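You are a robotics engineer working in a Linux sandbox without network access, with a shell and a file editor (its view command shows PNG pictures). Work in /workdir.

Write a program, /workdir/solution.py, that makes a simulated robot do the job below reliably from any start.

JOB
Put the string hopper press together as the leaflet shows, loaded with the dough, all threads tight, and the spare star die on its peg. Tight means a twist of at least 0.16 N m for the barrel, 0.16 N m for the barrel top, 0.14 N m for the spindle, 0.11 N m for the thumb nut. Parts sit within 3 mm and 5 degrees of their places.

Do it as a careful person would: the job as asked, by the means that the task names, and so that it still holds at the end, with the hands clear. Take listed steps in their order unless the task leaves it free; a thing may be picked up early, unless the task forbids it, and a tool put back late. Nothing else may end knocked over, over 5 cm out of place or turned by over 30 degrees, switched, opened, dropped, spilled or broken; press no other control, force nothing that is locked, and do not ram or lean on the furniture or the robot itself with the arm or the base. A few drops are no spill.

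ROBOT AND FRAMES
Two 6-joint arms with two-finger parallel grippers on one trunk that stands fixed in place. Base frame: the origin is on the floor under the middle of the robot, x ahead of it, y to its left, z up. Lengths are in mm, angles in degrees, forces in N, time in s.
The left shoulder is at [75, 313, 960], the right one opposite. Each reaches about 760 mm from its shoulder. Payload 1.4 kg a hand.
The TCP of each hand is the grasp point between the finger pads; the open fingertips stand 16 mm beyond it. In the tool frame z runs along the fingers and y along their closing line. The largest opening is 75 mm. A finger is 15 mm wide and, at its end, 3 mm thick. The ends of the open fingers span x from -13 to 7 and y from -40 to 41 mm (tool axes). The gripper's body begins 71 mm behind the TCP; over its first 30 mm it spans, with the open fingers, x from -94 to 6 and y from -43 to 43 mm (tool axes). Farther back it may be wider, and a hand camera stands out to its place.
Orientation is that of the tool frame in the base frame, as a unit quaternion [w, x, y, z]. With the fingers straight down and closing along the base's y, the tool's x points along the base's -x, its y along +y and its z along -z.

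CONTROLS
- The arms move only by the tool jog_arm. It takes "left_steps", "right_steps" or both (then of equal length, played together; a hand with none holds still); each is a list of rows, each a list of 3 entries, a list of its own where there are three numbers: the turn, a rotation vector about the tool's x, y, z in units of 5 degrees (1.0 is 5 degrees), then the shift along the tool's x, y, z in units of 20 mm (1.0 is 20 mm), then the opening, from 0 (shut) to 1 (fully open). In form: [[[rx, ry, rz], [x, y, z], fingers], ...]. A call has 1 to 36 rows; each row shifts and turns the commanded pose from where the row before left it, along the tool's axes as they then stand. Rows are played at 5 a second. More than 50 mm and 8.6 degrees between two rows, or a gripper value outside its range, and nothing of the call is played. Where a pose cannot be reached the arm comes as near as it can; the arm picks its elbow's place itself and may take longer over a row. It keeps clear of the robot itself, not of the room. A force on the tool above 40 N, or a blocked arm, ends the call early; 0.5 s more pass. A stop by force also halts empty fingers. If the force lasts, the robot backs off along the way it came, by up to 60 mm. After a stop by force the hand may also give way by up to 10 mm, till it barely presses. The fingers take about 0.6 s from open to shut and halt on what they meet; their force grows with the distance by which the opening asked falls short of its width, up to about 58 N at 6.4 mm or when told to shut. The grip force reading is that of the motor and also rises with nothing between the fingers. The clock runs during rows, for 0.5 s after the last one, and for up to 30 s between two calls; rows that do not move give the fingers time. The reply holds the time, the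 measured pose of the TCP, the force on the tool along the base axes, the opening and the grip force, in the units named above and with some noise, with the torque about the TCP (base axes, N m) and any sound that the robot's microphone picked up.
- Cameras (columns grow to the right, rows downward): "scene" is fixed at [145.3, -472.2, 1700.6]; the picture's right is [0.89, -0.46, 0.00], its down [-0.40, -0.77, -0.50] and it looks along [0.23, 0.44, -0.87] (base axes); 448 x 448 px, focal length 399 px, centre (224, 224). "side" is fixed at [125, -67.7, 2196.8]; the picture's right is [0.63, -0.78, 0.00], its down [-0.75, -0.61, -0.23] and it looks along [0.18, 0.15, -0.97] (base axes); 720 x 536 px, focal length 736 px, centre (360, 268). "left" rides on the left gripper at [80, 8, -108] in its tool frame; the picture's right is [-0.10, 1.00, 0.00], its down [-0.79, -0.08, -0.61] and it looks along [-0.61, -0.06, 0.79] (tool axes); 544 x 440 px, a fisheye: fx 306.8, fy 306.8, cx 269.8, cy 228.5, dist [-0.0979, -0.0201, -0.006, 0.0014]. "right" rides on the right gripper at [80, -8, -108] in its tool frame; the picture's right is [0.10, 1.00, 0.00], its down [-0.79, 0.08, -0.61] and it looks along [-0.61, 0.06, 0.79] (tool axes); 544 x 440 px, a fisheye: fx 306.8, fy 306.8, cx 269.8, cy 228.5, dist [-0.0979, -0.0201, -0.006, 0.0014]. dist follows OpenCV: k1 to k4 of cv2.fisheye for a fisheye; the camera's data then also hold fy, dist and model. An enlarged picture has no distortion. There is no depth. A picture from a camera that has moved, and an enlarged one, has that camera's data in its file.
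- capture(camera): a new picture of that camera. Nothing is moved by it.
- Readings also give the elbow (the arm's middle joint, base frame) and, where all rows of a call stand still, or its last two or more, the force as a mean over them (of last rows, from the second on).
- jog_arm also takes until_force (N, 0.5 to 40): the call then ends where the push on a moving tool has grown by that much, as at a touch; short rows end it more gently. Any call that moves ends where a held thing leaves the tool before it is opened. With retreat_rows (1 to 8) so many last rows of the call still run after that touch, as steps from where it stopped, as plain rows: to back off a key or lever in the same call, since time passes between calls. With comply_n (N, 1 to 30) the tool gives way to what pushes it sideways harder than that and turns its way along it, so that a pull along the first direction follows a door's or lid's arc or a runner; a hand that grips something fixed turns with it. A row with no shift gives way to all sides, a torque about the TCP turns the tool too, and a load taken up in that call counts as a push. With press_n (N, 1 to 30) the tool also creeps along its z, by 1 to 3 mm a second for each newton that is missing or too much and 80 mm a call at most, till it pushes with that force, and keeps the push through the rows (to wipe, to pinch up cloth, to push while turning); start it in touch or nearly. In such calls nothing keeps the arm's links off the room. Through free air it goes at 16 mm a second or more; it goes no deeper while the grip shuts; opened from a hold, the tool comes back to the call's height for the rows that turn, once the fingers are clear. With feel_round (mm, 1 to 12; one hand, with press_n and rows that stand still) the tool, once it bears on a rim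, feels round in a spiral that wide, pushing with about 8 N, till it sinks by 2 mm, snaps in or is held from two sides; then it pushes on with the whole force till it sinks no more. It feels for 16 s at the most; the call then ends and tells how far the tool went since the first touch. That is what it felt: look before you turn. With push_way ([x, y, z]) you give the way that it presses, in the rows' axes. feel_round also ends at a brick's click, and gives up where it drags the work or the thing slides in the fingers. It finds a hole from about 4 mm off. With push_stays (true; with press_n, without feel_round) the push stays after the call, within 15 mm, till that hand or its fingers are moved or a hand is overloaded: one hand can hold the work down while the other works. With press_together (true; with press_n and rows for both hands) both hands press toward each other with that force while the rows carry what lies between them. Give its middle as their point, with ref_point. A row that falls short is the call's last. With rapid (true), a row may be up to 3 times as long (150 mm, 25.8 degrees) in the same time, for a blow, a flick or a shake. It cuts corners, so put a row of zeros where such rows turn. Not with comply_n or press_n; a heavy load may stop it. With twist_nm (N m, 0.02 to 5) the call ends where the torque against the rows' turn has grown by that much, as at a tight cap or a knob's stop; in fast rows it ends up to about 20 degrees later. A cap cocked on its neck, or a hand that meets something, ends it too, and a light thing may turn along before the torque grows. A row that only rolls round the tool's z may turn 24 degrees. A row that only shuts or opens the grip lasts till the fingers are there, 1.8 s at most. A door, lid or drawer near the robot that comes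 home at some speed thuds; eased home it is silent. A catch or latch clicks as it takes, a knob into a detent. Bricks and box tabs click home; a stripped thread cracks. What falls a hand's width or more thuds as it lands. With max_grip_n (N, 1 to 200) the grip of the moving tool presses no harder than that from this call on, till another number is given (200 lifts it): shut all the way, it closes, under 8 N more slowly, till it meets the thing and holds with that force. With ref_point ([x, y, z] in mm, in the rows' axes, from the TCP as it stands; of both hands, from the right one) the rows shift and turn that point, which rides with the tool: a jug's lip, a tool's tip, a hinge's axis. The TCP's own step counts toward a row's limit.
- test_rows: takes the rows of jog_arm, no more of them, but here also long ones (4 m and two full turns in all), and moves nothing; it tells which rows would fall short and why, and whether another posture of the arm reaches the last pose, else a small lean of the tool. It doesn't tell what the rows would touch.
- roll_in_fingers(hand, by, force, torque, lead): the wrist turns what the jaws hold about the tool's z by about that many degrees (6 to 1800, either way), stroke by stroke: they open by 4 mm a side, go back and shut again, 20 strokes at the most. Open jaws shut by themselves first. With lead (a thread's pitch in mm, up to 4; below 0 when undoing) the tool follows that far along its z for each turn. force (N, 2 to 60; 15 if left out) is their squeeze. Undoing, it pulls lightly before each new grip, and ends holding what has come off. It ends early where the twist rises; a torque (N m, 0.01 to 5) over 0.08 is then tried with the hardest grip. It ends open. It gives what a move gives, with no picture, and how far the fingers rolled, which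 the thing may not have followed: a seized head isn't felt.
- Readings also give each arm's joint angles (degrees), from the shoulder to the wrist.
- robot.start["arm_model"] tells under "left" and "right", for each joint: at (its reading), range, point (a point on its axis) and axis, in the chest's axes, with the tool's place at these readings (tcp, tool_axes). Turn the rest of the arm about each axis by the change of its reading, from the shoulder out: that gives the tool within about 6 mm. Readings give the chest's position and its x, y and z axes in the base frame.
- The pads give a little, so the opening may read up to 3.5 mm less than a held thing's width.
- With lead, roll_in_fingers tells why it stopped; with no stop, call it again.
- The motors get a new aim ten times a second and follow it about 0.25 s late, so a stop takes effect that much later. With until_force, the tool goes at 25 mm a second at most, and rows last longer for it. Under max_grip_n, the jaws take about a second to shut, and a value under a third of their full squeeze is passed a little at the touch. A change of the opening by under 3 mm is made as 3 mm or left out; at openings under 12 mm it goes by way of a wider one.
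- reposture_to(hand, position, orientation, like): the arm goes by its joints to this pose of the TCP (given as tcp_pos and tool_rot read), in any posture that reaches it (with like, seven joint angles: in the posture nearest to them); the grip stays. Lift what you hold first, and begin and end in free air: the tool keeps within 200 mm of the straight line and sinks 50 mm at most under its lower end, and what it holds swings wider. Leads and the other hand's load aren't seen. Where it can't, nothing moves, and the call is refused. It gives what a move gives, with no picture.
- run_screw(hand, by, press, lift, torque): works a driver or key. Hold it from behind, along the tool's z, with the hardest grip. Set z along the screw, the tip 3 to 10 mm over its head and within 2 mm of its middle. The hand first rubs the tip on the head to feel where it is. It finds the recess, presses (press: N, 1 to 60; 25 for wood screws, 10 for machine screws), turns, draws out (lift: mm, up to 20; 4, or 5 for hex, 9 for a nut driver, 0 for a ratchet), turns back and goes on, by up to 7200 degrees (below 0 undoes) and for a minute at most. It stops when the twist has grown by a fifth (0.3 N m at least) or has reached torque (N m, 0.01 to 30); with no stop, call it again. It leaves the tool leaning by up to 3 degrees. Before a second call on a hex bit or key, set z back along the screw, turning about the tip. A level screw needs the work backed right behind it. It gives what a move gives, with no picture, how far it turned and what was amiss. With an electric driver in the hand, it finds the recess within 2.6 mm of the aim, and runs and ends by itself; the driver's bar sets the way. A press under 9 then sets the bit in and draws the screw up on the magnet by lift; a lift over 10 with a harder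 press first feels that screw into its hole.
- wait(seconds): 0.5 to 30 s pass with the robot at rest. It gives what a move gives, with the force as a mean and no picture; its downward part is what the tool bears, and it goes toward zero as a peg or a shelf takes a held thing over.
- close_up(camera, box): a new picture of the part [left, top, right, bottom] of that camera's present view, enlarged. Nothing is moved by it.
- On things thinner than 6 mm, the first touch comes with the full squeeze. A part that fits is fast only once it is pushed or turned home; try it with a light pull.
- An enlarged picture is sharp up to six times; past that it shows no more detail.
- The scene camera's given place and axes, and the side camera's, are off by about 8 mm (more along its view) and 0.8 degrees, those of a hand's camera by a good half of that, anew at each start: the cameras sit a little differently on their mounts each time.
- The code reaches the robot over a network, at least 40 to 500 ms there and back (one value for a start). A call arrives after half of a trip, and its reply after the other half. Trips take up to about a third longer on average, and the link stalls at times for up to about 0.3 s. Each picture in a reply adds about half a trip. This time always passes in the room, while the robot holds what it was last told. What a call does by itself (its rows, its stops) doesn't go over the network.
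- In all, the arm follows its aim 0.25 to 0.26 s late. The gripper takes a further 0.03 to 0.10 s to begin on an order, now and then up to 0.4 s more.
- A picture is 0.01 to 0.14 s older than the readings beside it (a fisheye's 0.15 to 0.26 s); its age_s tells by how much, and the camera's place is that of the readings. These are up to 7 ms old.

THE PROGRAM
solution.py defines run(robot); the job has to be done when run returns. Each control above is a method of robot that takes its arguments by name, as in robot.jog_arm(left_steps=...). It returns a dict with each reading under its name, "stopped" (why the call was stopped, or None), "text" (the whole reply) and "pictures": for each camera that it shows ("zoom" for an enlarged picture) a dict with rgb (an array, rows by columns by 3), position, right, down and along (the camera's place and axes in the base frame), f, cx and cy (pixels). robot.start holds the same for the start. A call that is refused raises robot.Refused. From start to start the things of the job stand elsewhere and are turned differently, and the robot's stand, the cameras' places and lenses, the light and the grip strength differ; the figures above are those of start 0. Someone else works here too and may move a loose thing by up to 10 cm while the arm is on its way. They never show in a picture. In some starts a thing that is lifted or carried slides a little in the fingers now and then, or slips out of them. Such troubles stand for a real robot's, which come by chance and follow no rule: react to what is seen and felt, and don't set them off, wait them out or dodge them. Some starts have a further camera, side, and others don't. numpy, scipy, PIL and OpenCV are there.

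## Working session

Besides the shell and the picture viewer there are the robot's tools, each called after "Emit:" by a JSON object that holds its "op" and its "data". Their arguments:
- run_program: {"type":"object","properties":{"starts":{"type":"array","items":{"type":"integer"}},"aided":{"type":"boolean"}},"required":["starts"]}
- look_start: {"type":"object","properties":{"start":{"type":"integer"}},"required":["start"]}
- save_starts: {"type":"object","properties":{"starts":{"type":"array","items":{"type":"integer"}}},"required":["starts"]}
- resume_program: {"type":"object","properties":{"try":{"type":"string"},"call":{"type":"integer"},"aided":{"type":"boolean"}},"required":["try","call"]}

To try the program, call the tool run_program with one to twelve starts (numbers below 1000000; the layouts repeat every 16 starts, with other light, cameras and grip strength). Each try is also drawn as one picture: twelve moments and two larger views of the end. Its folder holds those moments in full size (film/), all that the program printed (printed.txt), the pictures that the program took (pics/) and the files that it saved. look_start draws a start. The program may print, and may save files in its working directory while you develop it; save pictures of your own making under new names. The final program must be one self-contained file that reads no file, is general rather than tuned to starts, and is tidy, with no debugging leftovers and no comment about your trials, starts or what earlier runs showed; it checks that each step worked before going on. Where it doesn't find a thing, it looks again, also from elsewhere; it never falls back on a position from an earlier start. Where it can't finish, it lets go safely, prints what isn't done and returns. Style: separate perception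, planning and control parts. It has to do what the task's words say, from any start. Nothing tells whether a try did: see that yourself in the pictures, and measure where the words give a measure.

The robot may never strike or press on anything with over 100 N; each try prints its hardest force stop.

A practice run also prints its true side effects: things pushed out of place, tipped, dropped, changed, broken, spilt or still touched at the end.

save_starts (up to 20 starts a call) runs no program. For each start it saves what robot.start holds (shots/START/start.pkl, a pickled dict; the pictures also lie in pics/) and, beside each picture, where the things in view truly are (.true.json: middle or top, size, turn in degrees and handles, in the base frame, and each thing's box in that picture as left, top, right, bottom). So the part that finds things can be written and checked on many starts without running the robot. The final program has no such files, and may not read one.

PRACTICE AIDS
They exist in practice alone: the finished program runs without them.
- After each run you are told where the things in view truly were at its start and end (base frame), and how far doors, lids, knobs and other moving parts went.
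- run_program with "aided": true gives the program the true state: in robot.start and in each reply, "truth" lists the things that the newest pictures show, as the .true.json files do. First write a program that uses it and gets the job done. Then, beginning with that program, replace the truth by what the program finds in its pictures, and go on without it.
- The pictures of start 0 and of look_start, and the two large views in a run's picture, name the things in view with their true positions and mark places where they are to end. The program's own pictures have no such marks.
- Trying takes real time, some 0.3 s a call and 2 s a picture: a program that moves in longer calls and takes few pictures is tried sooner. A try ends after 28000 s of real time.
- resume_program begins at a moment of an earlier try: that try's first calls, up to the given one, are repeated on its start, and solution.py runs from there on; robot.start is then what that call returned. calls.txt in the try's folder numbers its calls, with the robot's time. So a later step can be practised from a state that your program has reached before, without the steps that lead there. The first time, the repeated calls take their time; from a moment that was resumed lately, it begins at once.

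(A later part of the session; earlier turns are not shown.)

View /workdir/runs/082_start151/film.png

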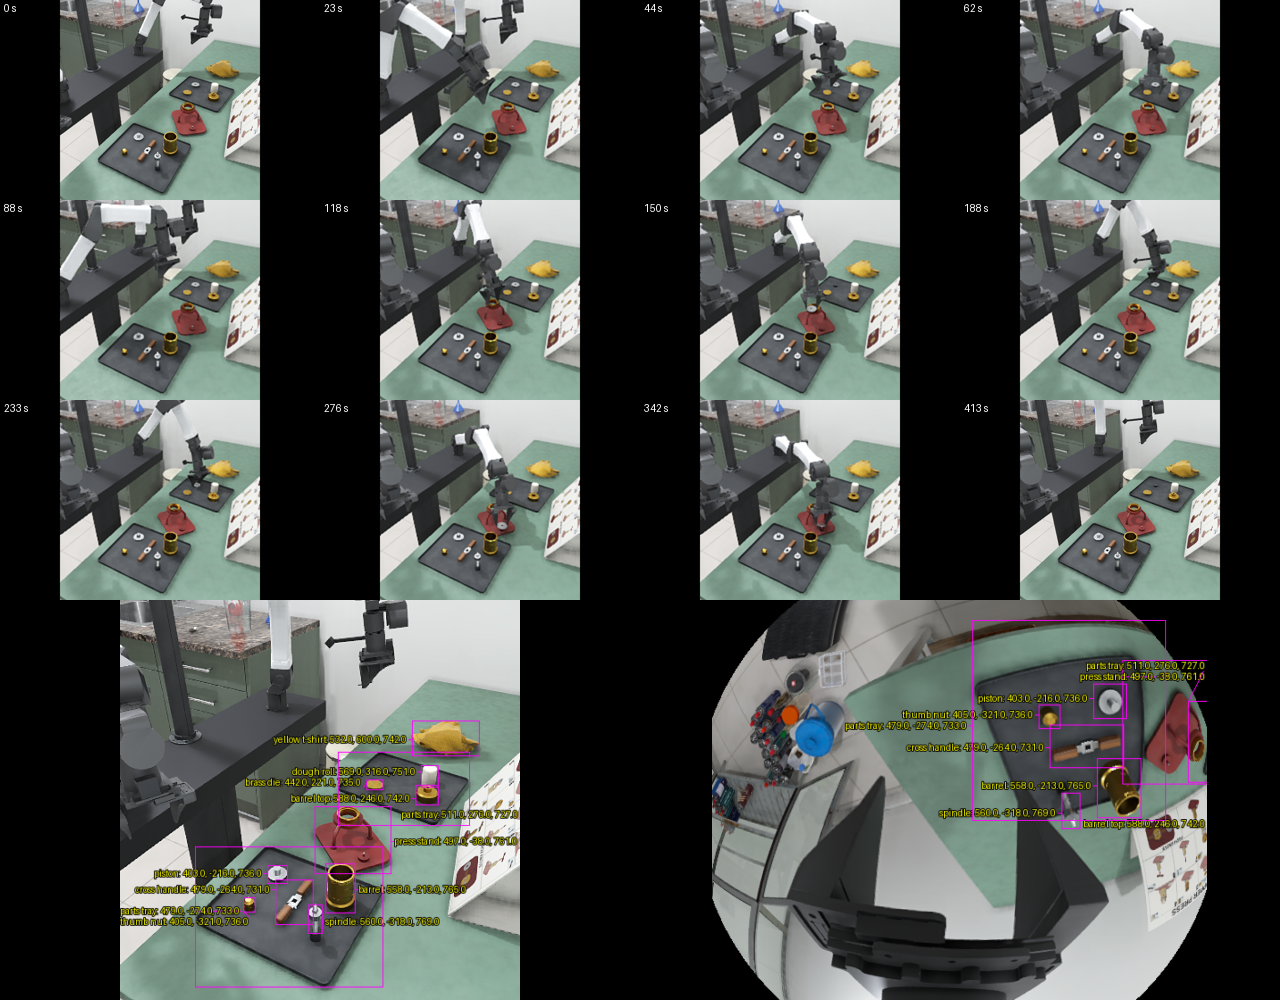

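View /workdir/runs/082_start161/film.png

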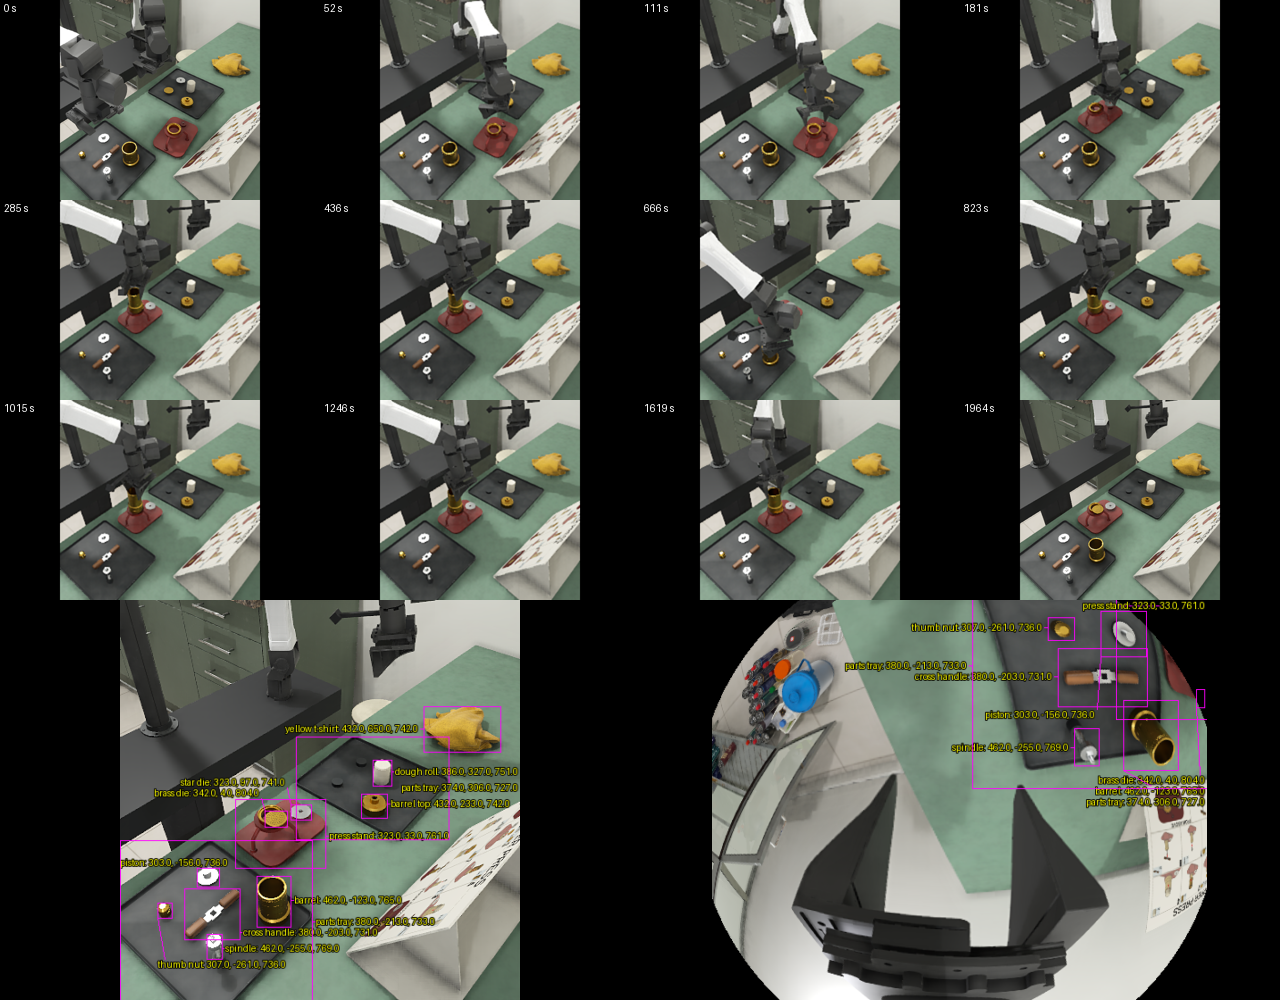

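```bash
cd /workdir && awk '$2>195 && $2<262' runs/082_start161/calls.txt | tr '\n' ';'; ls runs/082_start161/pics | sed -n 60,130p | grep png | tr '\n' ' '; cat dev/mont.py; cat dev/hooks.py | head -120
```

```text
123 196.1 s jog_arm;124 196.9 s jog_arm;125 196.9 s close_up;126 201.2 s jog_arm;127 201.3 s close_up;128 203.0 s jog_arm;129 204.4 s jog_arm;130 206.4 s jog_arm;131 206.5 s close_up;132 207.5 s reposture_to;133 211.5 s jog_arm;134 211.6 s close_up;135 213.8 s jog_arm;136 214.8 s jog_arm;137 215.6 s reposture_to;138 215.6 s close_up;139 218.5 s jog_arm;140 220.3 s jog_arm;141 221.1 s jog_arm;142 225.4 s jog_arm;143 226.2 s reposture_to;144 226.9 s reposture_to;145 228.3 s jog_arm;146 230.3 s jog_arm;147 230.4 s close_up;148 232.1 s reposture_to;149 236.2 s jog_arm;150 236.9 s reposture_to;151 240.4 s jog_arm;152 240.5 s close_up;153 241.7 s jog_arm;154 242.4 s reposture_to;155 244.6 s jog_arm;156 245.6 s jog_arm;157 246.4 s reposture_to;158 246.5 s close_up;159 248.4 s jog_arm;160 250.2 s jog_arm;161 251.0 s jog_arm;162 256.4 s jog_arm;163 256.5 s close_up;164 258.3 s jog_arm;165 259.3 s jog_arm;166 260.3 s jog_arm;167 261.2 s jog_arm;1006_zoom.png 100_zoom.png 1014_zoom.png 1017_zoom.png 1025_zoom.png 1027_zoom.png 1037_zoom.png 1041_zoom.png 1043_zoom.png 1053_zoom.png 1055_zoom.png 1076_zoom.png 1087_zoom.png 1092_zoom.png 1098_zoom.png 1100_zoom.png 1112_zoom.png 1114_zoom.png 1121_zoom.png 1127_zoom.png 1129_zoom.png 1141_zoom.png 1143_zoom.png 1152_zoom.png 1162_zoom.png 1166_zoom.png 1169_zoom.png 1177_zoom.png 1179_zoom.png 1185_zoom.png 1191_zoom.png 1194_zoom.png 1196_zoom.png 1205_zoom.png 1207_zoom.png 1216_zoom.png import cv2, numpy as np, sys
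def mont(ims, n, w=None):
    if w: ims=[cv2.resize(i,(w,int(i.shape[0]*w/i.shape[1])),interpolation=cv2.INTER_AREA) for i in ims]
    H=max(i.shape[0] for i in ims); W=max(i.shape[1] for i in ims)
    out=np.zeros((H*((len(ims)+n-1)//n),W*n,3),np.uint8)
    for k,i in enumerate(ims): out[k//n*H:k//n*H+i.shape[0],k%n*W:k%n*W+i.shape[1]]=i
    return out
if __name__=='__main__':
    out=sys.argv[1]; n=int(sys.argv[2]); w=int(sys.argv[3])
    ims=[]
    for f in sys.argv[4:]:
        im=cv2.imread(f)
        if w: im=cv2.resize(im,(w,int(im.shape[0]*w/im.shape[1])),interpolation=cv2.INTER_AREA if w<im.shape[1] else cv2.INTER_CUBIC)
        cv2.putText(im,f.split('/')[-1][:-4],(3,14),0,0.45,(0,255,255),1); ims.append(im)
    cv2.imwrite(out,mont(ims,n))


# ---------------- dev hooks (never part of the final program)
import pickle,time,os,traceback,json
RAW=open('raw.log','w',buffering=1)
np.set_printoptions(precision=2,suppress=True,linewidth=170)
LOG=open('dev.log','w',buffering=1);CALLS=[0];PIC=[0];T0=time.time();LAST={};SAVE_RAW=False
def log(*a): print('[%d]'%CALLS[0],*a,file=LOG)
def say(*a): log(*a);print(*a)
class Counting:
    def __init__(s,robot): s._r=robot;s.start=robot.start;s.Refused=robot.Refused
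    def __getattr__(s,n):
        f=getattr(s._r,n)
        def g(**k):
            r=f(**k);CALLS[0]+=1;LAST[n]=r
            for t in r.get('truth',[]) if isinstance(r.get('truth'),list) else []: LAST['T'+t['name']]=t
            extra=[l for l in r['text'].split('\n') if not l.startswith(('clock','left_','right_','chest','left joints','right joints','truth'))]
            if n not in('capture','close_up') and (r.get('stopped') or extra): log('TEXT',n,r.get('stopped'),extra)
            return r
        return g
def overlay(view,bodies):
    im=view.rgb[...,::-1].copy()
    for b in bodies:
        o=Outline(view,b,[x for x in [*view.screens,*bodies] if x is not b])
        if len(o)<1: continue
        _,px,n=o.place();way,w=o.offsets(3)
        for p,a,b in zip(px,way,w):
            cv2.circle(im,tuple(np.round(p*16).astype(int)),12,(255,255,0) if b>0 and abs(a)<1.5 else (255,0,255),-1,cv2.LINE_AA,4)
    return im[::-1,::-1].copy()
_fit=fit_edges
def fit_edges(view,expected,spread,obstacles=(),slide=0.0,reach=8.0,start=None):
    r=_fit(view,expected,spread,obstacles,slide,reach,start)
    import sys
    who=sys._getframe(1).f_code.co_name
    if who=='fit': who=sys._getframe(2).f_code.co_name
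    if who!='search':
        if not hasattr(view,'n'): view.n=CALLS[0];view.drawn=[]
        view.drawn=[d for d in view.drawn if d[0]!=who]+[(who,Group(expected.shapes,r.pose))]
        sc=view.screens;view.screens=sc[:1];im=overlay(view,[d[1] for d in view.drawn]);view.screens=sc
        cv2.imwrite('v%04d.jpg'%view.n,im.astype(np.uint8),[1,92])
        log('fit',who,'sup %.2f'%r.support,'d',difference(r.pose,expected.pose),'sd',np.diag(r.covariance)**.5)
    return r
_note=Arm.note
def note(s,reply):
    j0=s.joints;_note(s,reply);import sys
    f=sys._getframe(2);who=f.f_code.co_name+'<'+f.f_back.f_code.co_name
    if sys._getframe(1).f_code.co_name=='look':
        who='LOOK'
    log(s.side[0],who,'t%.0f'%reply['clock'],'tip',apply(s.tool,FINGERTIP).round(1),'lag',s.order-s.ease,'mv',s.joints-j0,'b',s.bias.round(1),'gap',s.gap,reply[s.side+'_grip_force'],'f',np.array(reply.get(s.side+'_mean force',reply[s.side+'_contact_force'])).round(1),'m',reply[s.side+'_moment'])
    RAW.write(json.dumps([CALLS[0],s.side,who,reply[s.side+'_joint angles'],reply[s.side+'_tcp_pos'],reply[s.side+'_tool_rot'],s.order.round(3).tolist(),s.joints.round(3).tolist()])+'\n')
Arm.note=note
KINDS={k.name:k for k in (STAND,*PARTS)}
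ARMKEYS=('grip','first_hold','mount','joints','order','gap','asked_gap','play','hold','lens','source','mishaps','bias')
def dump(job,name):
    w=job.world;r=w.reckoner
    d=dict(calls=CALLS[0],homes={k.name:v for k,v in w.homes.items()},sightings=[(x.kind.name,x.pose,x.score) for x in w.sightings],trust={k.name:v for k,v in w.trust.items()},working=job.working.side,middle=job.middle,parked=[a.side for a in job.parked],rk=(r.errors,r.covariance,r.stand),fitted={k.name:v for k,v in w.fitted.items()},loose={k.name:v for k,v in w.loose.items()},bare=w.bare,
      arms={h:({k:(a.grip and vars(a.grip)) if k=='grip' else getattr(a,k) for k in ARMKEYS},a.held and a.held.name) for h,a in job.arms.items()},start={k:v for k,v in job.robot.start.items() if k!='truth'})
    pickle.dump(d,open(name+'.pkl','wb'));log('CHECKPOINT',name,CALLS[0],'real %.0fs'%(time.time()-T0))
def restore(robot,path):
    d=pickle.load(open(path,'rb'));robot=Counting(robot);robot.start=d['start'];job=Job(robot);w=job.world;r=w.reckoner;CALLS[0]=d['calls']
    r.errors,r.covariance,r.stand=d['rk'];w.fitted={KINDS[k]:v for k,v in d['fitted'].items()};w.loose={KINDS[k]:v for k,v in d['loose'].items()};w.bare=d['bare']
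    w.trust={k:d.get('trust',{}).get(k.name,.6) for k in PARTS}
    w.sightings=[Sighting(KINDS[k],p,c) for k,p,c in d.get('sightings',())]
    job.working=job.arms[d.get('working','right')];job.middle=d.get('middle',0);job.parked={job.arms[s] for s in d.get('parked',())}
    for h,(a,held) in d['arms'].items():
        for k,v in a.items():
            if k in ARMKEYS: setattr(job.arms[h],k,v)
        job.arms[h].held=held and KINDS[held];job.arms[h].grip=Grip(**a['grip']) if a.get('grip') else held and KINDS[held].grip
    w.homes={KINDS[k]:v for k,v in d.get('homes',{}).items()}
    return job
TRUE={'stand':'press stand','dough':'dough roll'}
def true(kind):
    t=LAST.get('T'+TRUE.get(kind.name,kind.name));return t and (t['centre'],t['foot_top_z'],t['yaw'],t['tilt'])
def guarded(f):
    def run(robot):
        try: f(robot)
        except Exception: say(*[f"{f.name}:{f.lineno}" for f in traceback.extract_tb(__import__("sys").exc_info()[2])],traceback.format_exc().splitlines()[-1][:200])
    return run
def rel(kind):
    t=true(kind);s=true(STAND)
    if not t or not s: return 'no truth'
    ring=np.array(s[0][:2])+25*heading(s[2])[:2];seat=ring+kind.seat[0]*heading(s[2])[:2]
    return 'off %s z %d yaw %d tilt %d stand %s %d'%((np.array(t[0][:2])-seat).round(),t[1][0]-720,wrap(t[2]-s[2]),t[3],ring.round(),s[2])
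_look=Arm.look;_place=Arm.place_view;JOB=[];RECS=open('looks.pkl','wb')
def record(s,v):
    if not JOB: return
    w=JOB[0].world
    pickle.dump(dict(n=CALLS[0],side=s.side,f=v.f,centre=v.centre,position=list(v.read),pose=v.pose,tool=s.tool,gap=s.gap,held=s.held and s.held.name,hold=s.hold,stand=w.stand,
      fitted={k.name:x for k,x in w.fitted.items()},loose={k.name:x for k,x in w.loose.items()},truth={k[1:]:t for k,t in LAST.items() if k[0]=='T'}),RECS);RECS.flush()
_vinit=View.__init__
def vinit(s,picture,frame=None): _vinit(s,picture,frame);s.read=picture['position']
View.__init__=vinit
def place(s,v): _place(s,v);record(s,v);return v
Arm.place_view=place
_jinit=Job.__init__
def jinit(s,robot): _jinit(s,robot);JOB[:]=[s]
Job.__init__=jinit
def watch(name):
    f=getattr(Job,name)
    def g(s,*a,**k):
        kind=next((x for x in a if isinstance(x,Kind)),None) or next((x.held for x in a if isinstance(x,Arm)),None)
        try: r=f(s,*a,**k)
        except Trouble as t:
            log('TROUBLE',name,kind and kind.name,t,kind and true(kind));raise
        log('WATCH',name,kind and kind.name,'est z %.1f'%s.world.fitted[kind][2,3] if kind in s.world.fitted else '',kind and rel(kind),r if isinstance(r,(bool,float)) else '')
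        if name in('fit','prepare','draw_stand_near','take','place'): dump(s,'cp%04d_%s_%s'%(CALLS[0],name,kind.name.split()[-1] if kind else ''))
        return r
    setattr(Job,name,g)
for _n in ('prepare','draw_stand_near','locate','take','bring','put_in','start_thread','place','confirm','see_thread','tighten','screw_home','fit','step_back','put_back','drag_stand','learn_arm'): watch(_n)
_fp=World.find_parts
def fp(s,v,u=None):
    _fp(s,v,u);log('CLAIMS',*['%s %.2f(%d)'%(k.name,s.trust[k],norm(f[:2,3]-true(k)[0][:2]) if true(k) else -1) for k,f in s.loose.items()])
World.find_parts=fp
_ex=World.examine
def ex(s,v,k,u=None):
    _ex(s,v,k,u);f=s.loose.get(k)
    log('CLAIMS examine',k.name,f is not None and '%.2f lean %d bearing %d at %s'%(s.trust[k],norm(lean_of(f)),bearing(f[:3,2]),footing(k,f).round()),true(k))
    if f is not None: cv2.imwrite('v%04d.jpg'%CALLS[0],overlay(v,[Group(k.shapes,f)]))
World.examine=ex
_run=run
```

```bash
cd /workdir/runs/082_start161/pics && ls | grep png | sort -n | awk -F_ '$1>=125 && $1<=200' | tr '\n' ' '; python3 /workdir/dev/mont.py /workdir/dev/m.png 4 330 $(ls | grep png | sort -n | awk -F_ '$1>=125 && $1<=185' | head -12)
```

```text
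125_zoom.png 132_zoom.png 139_zoom.png 140_left.png 145_zoom.png 149_zoom.png 152_zoom.png 155_zoom.png 159_zoom.png 162_zoom.png 167_zoom.png 177_zoom.png 183_zoom.png 189_zoom.png 195_zoom.png 
```

View /workdir/dev/m.png

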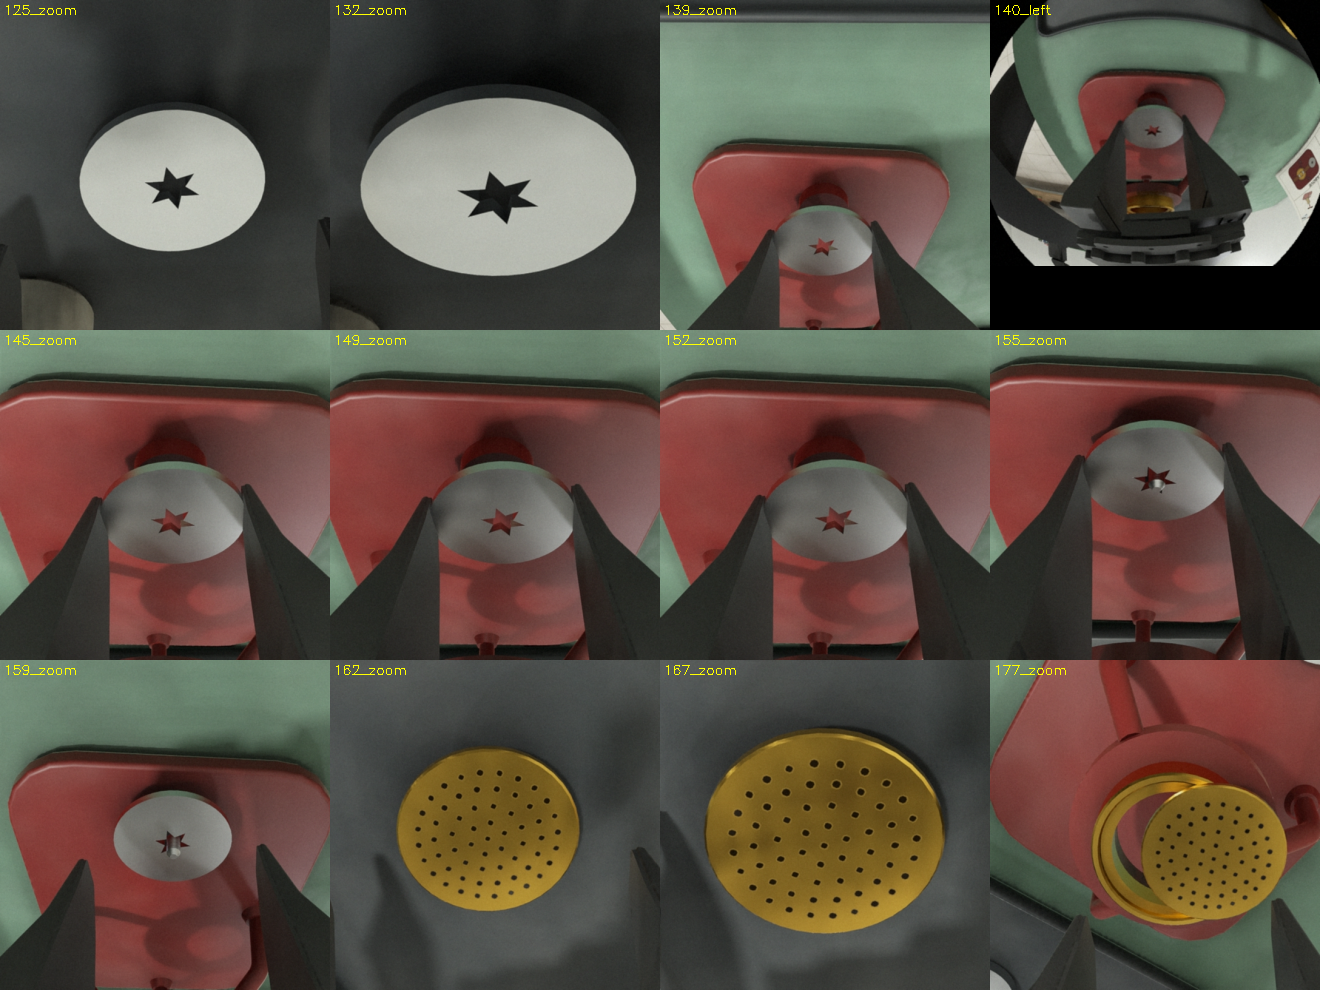

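```bash
cd /workdir && cat dev/full.py dev/bench.py dev/res.sh dev/w.sh; sed -n 120,200p dev/hooks.py; cat src/30_fit.py
```

```text
@guarded
def run(robot):
    _run(Counting(robot));say('calls',CALLS[0],'real %.0fs'%(time.time()-T0))
@guarded
def run(robot):
    job=Job(Counting(robot));w=job.world
    job.persist("stand", job.spot_stand);job.middle=w.stand[1,3]
    for arm in job.arms.values():
        job.persist("learn",job.learn_arm,arm)
        side=np.sign(arm.foot[1])
        for i,(x,y,turn) in enumerate(((470, 265, 0), (370, 265, 0), (470, 200, 25), (520, 320, -25), (400, 60, 0))):
            point=np.array([x,job.middle+side*y,w.table])
            joints=vantage(w,arm,point,370,side*turn,tilt=5,below=24)
            if joints is None: log('SPOT',arm.side,i,'none');continue
            job.travel(arm,joints);view=arm.look();log('SPOT',arm.side,i)
            w.find_parts(view)
            if i in (0,2):
                for kind in PARTS:
                    t=true(kind)
                    if TRAYS[kind]==arm.side and t and (i==0 or kind in (SPINDLE,NUT,PISTON)):
                        pts=around(np.array(t[0],float),max(kind.radius,kind.height/2)+20)
                        if view.shows(pts).all() and arm.frame(pts):
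                            arm.look(pts);log('ZOOM',kind.name)
    print('ok')
#!/bin/bash
# usage: dev/res.sh runs/X/cpNNNN_....pkl [last part word]  -> solution.py goes on from that checkpoint
cat > /workdir/dev/res_driver.py <<P
@guarded
def run(robot):
    job=restore(robot,'/workdir/$1');last='$2'
    todo=[k for k in PARTS if k not in job.world.fitted]
    if '_place_' in '$1': todo=[list(job.world.fitted)[-1]]+todo
    try:
        if '_prepare_' in '$1': job.draw_stand_near()
        for k in todo:
            job.world.tried.clear();job.persist('to fit the '+k.name,job.fit,k)
            if last and k.name.endswith(last): break
    except (Trouble,robot.Refused) as t: say('Stopped',t)
    job.withdraw();say('calls',CALLS[0])
P
/workdir/dev/build.sh dev/res_driver.py
#!/bin/bash
grep "WATCH\|TROUBLE\|TEXT\|CLAIMS examine" /workdir/runs/$1/dev.log | grep -v "None \[.hardest press\|reposture_to None\|see_thread\|WATCH fit\|WATCH screw\|WATCH place\|TROUBLE fit\|TROUBLE place\|step_back" | cut -c1-${2:-140}
_run=run
_pr=plan_righting
def plan_righting(w,arms,kind):
    r=_pr(w,arms,kind)
    if r[0] is None: log('WATCH plan_righting none',kind.name);return r
    (a,yaw,tilt),(place,fy,ft)=r;f=w.loose[kind];l=lean_toward(f,yaw)
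    log('WATCH plan_righting',kind.name,a.side,'lean %d grasp %d %d'%(l,wrap(yaw-outward(a,f[:3,3])),tilt),'release',place.round(),round(wrap(fy-outward(a,place))),ft,'left %d'%(tilt+l-ft));return r
def topple(job,kind,turn=85,drop=3,side=1,place=None):
    """dev only: lays a part over, or (turn=0) sets it on the tray floor"""
    w=job.world;f=w.loose[kind];arm=job.arms[TRAYS[kind]]
    t0=45 if turn else 10
    c,yaw=rate_grasp(w,arm,kind,rate_yaws(arm,f[:3,3]),t0)
    while yaw is None: t0+=5 if not turn else -5;c,yaw=rate_grasp(w,arm,kind,rate_yaws(arm,f[:3,3]),t0)
    job.take(kind,arm,yaw,t0)
    w.loose[kind]=pose(turn=(0,90,0)) if kind.waist else np.eye(4)
    opts=release_options(w,arm,kind) if place is None else None;del w.loose[kind]
    if place is None:
        c,(p,y,t)=min(opts,key=lambda o:0.3*o[0]+abs(t0-turn-o[1][2])+5*(np.sign(wrap(o[1][1]-outward(arm,o[1][0])))!=side))
    else: p,y,t=np.array([*place,w.table+4]),outward(arm,np.array([*place,0])),t0-turn
    arm.source=(p+UP*drop,y,t);job.put_back(arm);job.park(arm);arm.look()
    log('WATCH toppled',kind.name,t0,t,p.round(),true(kind))


# ======================================================================
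# Perception: pictures, and fitting models to their edges
# ======================================================================

PIXEL_MIDDLE = 0.5
FIELD_ANGLE = 1.25      # radians off a camera's axis up to which its lens model is trusted
EDGE_CONTRAST = 12.0
FAINTEST_EDGE = 0.2
EDGE_NOISE = 1.2        # pixels


def camera_pose(picture):
    axes = np.array([picture["right"], picture["down"], picture["along"]], float).T
    return pose(picture["position"], Rotation.from_matrix(axes).as_matrix())


def pick_pixels(image, pixels):
    """The image's channels at pixels of any array shape, interpolated."""
    flat = np.asarray(pixels, np.float32).reshape(-1, 2)
    padded = np.resize(flat, (len(flat) // 512 + 1, 512, 2))
    values = cv2.remap(image, padded, None, cv2.INTER_LINEAR, borderMode=cv2.BORDER_REPLICATE)
    values = values.reshape(len(padded) * 512, -1)
    return values[:len(flat)].reshape(*pixels.shape[:-1], values.shape[1])


def ramp(values, low, high):
    return np.clip((values - low) / (high - low), 0, 1)


class View:
    """A picture, with the pose of its camera and the things known to stand before it."""

    def __init__(self, picture, frame=None):
        self.rgb = picture["rgb"]
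        self.height, self.width = self.rgb.shape[:2]
        self.f = float(picture["f"])
        self.centre = np.array([picture["cx"], picture["cy"]], float) - PIXEL_MIDDLE
        self.dist = np.array(picture["dist"], float) if "dist" in picture else None
        self.pose = camera_pose(picture) if frame is None else frame
        self.screens, self.smoothed = [], {}

    @property
    def eye(self):
        return self.pose[:3, 3]

    def bend(self, angle):
        k1, k2, k3, k4 = self.dist
        square = angle * angle
        return angle * (1 + square * (k1 + square * (k2 + square * (k3 + square * k4))))

    def project(self, points):
        """Pixels of points in the base frame; far outside the picture for those not in sight."""
        local = apply(inverse(self.pose), np.atleast_2d(points))
        radial = np.maximum(np.hypot(local[:, 0], local[:, 1]), 1e-9)
        angle = np.arctan2(radial, local[:, 2])
        limited = np.minimum(angle, FIELD_ANGLE)
        spread = np.tan(limited) if self.dist is None else self.bend(limited)
        spread = np.where(angle > FIELD_ANGLE, 20.0, spread)
        return self.centre + local[:, :2] * (self.f * spread / radial)[:, None]

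    def rays(self, pixels):
        flat = (np.atleast_2d(pixels) - self.centre) / self.f
        if self.dist is not None:
            radial = np.maximum(np.linalg.norm(flat, axis=1), 1e-9)
            angles = np.linspace(0, FIELD_ANGLE, 200)
            flat = flat * (np.tan(np.interp(radial, self.bend(angles), angles)) / radial)[:, None]
        return unit(np.c_[flat, np.ones(len(flat))]) @ self.pose[:3, :3].T

    def on_level(self, pixels, z):
        """Where the sight lines through these pixels meet the height z."""
        rays = self.rays(pixels)
        return self.eye + rays * ((z - self.eye[2]) / np.minimum(rays[:, 2], -1e-6))[:, None]

    def inside(self, pixels, margin=2):
        return ((pixels >= margin) & (pixels <= (self.width - 1 - margin,
                                                 self.height - 1 - margin))).all(-1)

    def shows(self, points):
        return self.inside(self.project(points)) & ~Group(self.screens).hides(points, self.eye)

    def scale(self, point):
        """Pixels for a millimetre at this point."""
        return self.f / norm(point - self.eye)

    def sample(self, pixels, blur=0.8):
        """Colours at these pixels, with the dark tones stretched."""
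        if blur not in self.smoothed:
            tones = 100 * np.log(self.rgb.astype(np.float32) + 60)
            self.smoothed[blur] = cv2.GaussianBlur(tones, (0, 0), blur)
        return pick_pixels(self.smoothed[blur], pixels)

    @cached_property
    def classes(self):
        """How much each pixel belongs to each colour class, from 0 to 1.

        Polished steel may be dim, but is still brighter than the tray round it.
        """
        rgb = cv2.GaussianBlur(self.rgb.astype(np.float32), (0, 0), 0.8) + 4
        hue, saturation, value = cv2.split(cv2.cvtColor(rgb, cv2.COLOR_RGB2HSV))
        hue = wrap(hue)
        green = ramp(rgb[..., 1] / np.maximum(rgb[..., 0], rgb[..., 2]), 1.04, 1.10)
        grey = ramp(saturation, 0.34, 0.24) * (1 - green)
        dark = ramp(saturation, 0.45, 0.35) * ramp(value, 150, 120)
        tray, size = dark * grey * ramp(value, 20, 30) + 1e-3, (int(0.2 * self.f),) * 2
        backdrop = np.clip(cv2.blur(value * tray, size) / cv2.blur(tray, size), 52, 74)
        return {"green": green * ramp(value, 35, 55),
                "red": ramp(abs(hue - 3), 15, 9) * ramp(saturation, 0.32, 0.45),
                "wood": ramp(abs(hue - 22), 15, 10) * ramp(saturation, 0.3, 0.4),
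                "brass": ramp(abs(hue - 43), 22, 15) * ramp(saturation, 0.36, 0.5),
                "pale": grey * ramp(value, 100, 135),
                "steel": grey * ramp(value / backdrop, 1.35, 1.8),
                "dark": dark}

    def colour(self, *names):
        return np.max([self.classes[name] for name in names], 0).astype(np.float32)

    def stencil(self, *names):
        """The same view, with these colour classes white and all else black."""
        view = copy(self)
        view.rgb, view.smoothed = np.dstack([200 * self.colour(*names)] * 3), {}
        return view

    @cached_property
    def blind(self):
        """The pixels in which the hand or what it holds is in the way."""
        size = (self.width // 6, self.height // 6)
        pixels = (np.stack(np.meshgrid(*map(np.arange, size)), -1).reshape(-1, 2) + 0.5) * 6
        hidden = Group(self.screens).hides(self.eye + 400 * self.rays(pixels), self.eye)
        mask = cv2.dilate(hidden.reshape(size[::-1]).astype(np.float32), np.ones((2, 2)))
        return cv2.resize(mask, (self.width, self.height))

    def silhouette(self, body):
        mask = np.zeros((self.height, self.width), np.uint8)
        for hull in body.hulls():
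            corners = np.round(16 * self.project(hull)).astype(np.int32)
            cv2.fillConvexPoly(mask, cv2.convexHull(corners), 1, cv2.LINE_8, 4)
        return mask


class Outline:
    """The edges of one body that one view should show."""

    def __init__(self, view, body, obstacles=(), spacing=5.0):
        self.view, self.body = view, body
        step = max(spacing / view.scale(body.position), 0.5)
        points, tangents = body.edges(view.eye, step)
        seen = view.inside(view.project(points), 4)
        seen[seen] = ~Group([body, *obstacles]).hides(points[seen], view.eye)
        self.points = apply(inverse(body.pose), points[seen])
        self.tangents = tangents[seen] @ body.pose[:3, :3]

    def __len__(self):
        return len(self.points)

    def place(self):
        """The edge points in the base frame, their pixels, and the edges' normals there."""
        points = apply(self.body.pose, self.points)
        pixels = self.view.project(points)
        ahead = self.view.project(points + 0.1 * self.tangents @ self.body.pose[:3, :3].T)
        along = unit(ahead - pixels)
        return points, pixels, np.c_[-along[:, 1], along[:, 0]]

    def contrast(self, pixels, normals, blur):
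        """How strongly the picture changes across the edges at these pixels, from 0 to 1."""
        along = normals[..., ::-1] * (1, -1) * 1.5 * blur
        change = sum(self.view.sample(pixels + 0.7 * blur * normals + k * along, blur)
                     - self.view.sample(pixels - 0.7 * blur * normals + k * along, blur)
                     for k in (-1, 1))
        strength = np.linalg.norm(change, axis=-1) / 2
        return strength / (strength + EDGE_CONTRAST) * self.view.inside(pixels)

    def offsets(self, reach):
        """For each point, the way along its normal to the likeliest edge, and its worth."""
        _, pixels, normals = self.place()
        blur = 0.8 if reach < 5 else 1.4 if reach < 10 else 2.4
        count = np.ceil(reach / blur * 1.6)
        steps = np.arange(-count, count + 1) * blur / 1.6
        strength = self.contrast(pixels[:, None] + steps[:, None] * normals[:, None],
                                 normals[:, None], blur)
        before, middle, after = strength[:, :-2], strength[:, 1:-1], strength[:, 2:]
        peak = (middle >= before) & (middle > after) & (middle > FAINTEST_EDGE)
        way = steps[1:-1] + (blur / 3.2) * (before - after) / np.minimum(
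            before - 2 * middle + after, -1e-6)
        merit = np.where(peak, middle * np.exp(-2.0 * (steps[1:-1] / reach) ** 2), 0)
        rows, best = np.arange(len(pixels)), merit.argmax(1)
        return way[rows, best] * peak[rows, best], (middle * peak)[rows, best]

    def support(self, reach=2.0):
        """The share of the edge points that have an edge of the picture close by."""
        if len(self) < 8:
            return 0.0
        way, worth = self.offsets(max(reach, 2.0) + 1)
        return float(np.mean((worth > 0) & (np.abs(way) < reach)))

    def best_shift(self, reach):
        """The shift in the picture, up to reach pixels, that suits the edges best."""
        _, pixels, normals = self.place()
        every = slice(None, None, max(1, len(pixels) // 150))
        shift = np.zeros(2)
        while reach > 2:
            blur = 0.8 if reach < 12 else 1.4 if reach < 24 else 2.4 if reach < 100 else 4.0
            count = np.ceil(reach / blur / 1.5)
            line = np.arange(-count, count + 1) * blur * 1.5
            grid = shift + np.stack(np.meshgrid(line, line), -1).reshape(-1, 2)
            scores = self.contrast(pixels[every] + grid[:, None], normals[None, every], blur)
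            shift = grid[scores.mean(1).argmax()]
            reach = 0 if blur == 0.8 else 2.5 * blur
        return shift


@dataclass
class Fit:
    """Where a body was seen, how surely, and the share of its edges that bear it out."""

    pose: np.ndarray
    covariance: np.ndarray
    support: float


def fit_edges(view, expected, spread, obstacles=(), slide=0.0, reach=8.0, start=None):
    """Moves a body from its expected pose, or from start, till it lies on the picture's edges.

    spread is the expected pose's covariance, or its six standard deviations. The body is first
    slid across the picture by up to slide mm; then edges are sought up to reach pixels away.
    """
    covariance = np.asarray(spread, float)
    covariance = covariance if covariance.ndim == 2 else np.diag(covariance ** 2)
    prior = np.linalg.inv(covariance)
    body = Group(expected.shapes, expected.pose if start is None else start)
    obstacles = [*view.screens, *obstacles]
    outline = Outline(view, body, obstacles)
    if slide and len(outline) >= 8:
        middle = outline.place()[0].mean(0)
        shift = outline.best_shift(min(slide * view.scale(middle), 160))
        ray = view.rays(view.project(middle) + shift)[0]
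        body.pose = shifted(body.pose, view.eye + ray * norm(middle - view.eye) - middle)
    reaches = [r for r in (20, 14, 10, 7, 5, 3, 2, 2) if r <= reach]
    for stage, radius in enumerate(reaches):
        if stage == len(reaches) - 2 or (stage == 0 and slide) or radius == 10:
            outline = Outline(view, body, obstacles)
        if len(outline) < 8:
            return Fit(expected.pose, covariance, 0.0)
        _, pixels, normals = outline.place()
        way, worth = outline.offsets(radius)
        found = pixels + way[:, None] * normals
        for _ in range(3):
            points = apply(body.pose, outline.points)
            pixels = view.project(points)
            gradient = np.stack([((view.project(points + 0.05 * axis) - pixels) * normals).sum(1)
                                 for axis in np.eye(3)], 1) / 0.05
            rates = np.c_[gradient, np.radians(np.cross(points - body.position, gradient))]
            miss = ((found - pixels) * normals).sum(1)
            weight = worth / (1 + (3 * miss / radius) ** 2) ** 2 / max(EDGE_NOISE, radius / 2) ** 2
            matrix = prior + rates.T @ (rates * weight[:, None])
            vector = prior @ difference(expected.pose, body.pose) + rates.T @ (miss * weight)
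            body.pose = nudged(body.pose, np.linalg.solve(matrix, vector))
    return Fit(body.pose, np.linalg.inv(matrix), outline.support())


def fit_in_depth(view, expected, spread, obstacles, slide, enough):
    """Like fit_edges, but from nearer and farther starts too, till the support is enough."""
    sight, best = unit(expected.position - view.eye), None
    for share in (0, -0.5, 0.5, -1, 1):
        start = shifted(expected.pose, share * slide * sight)
        seen = fit_edges(view, expected, spread, obstacles, slide, 20, start)
        best = seen if best is None or seen.support > best.support else best
        if best.support > enough:
            break
    return best
```

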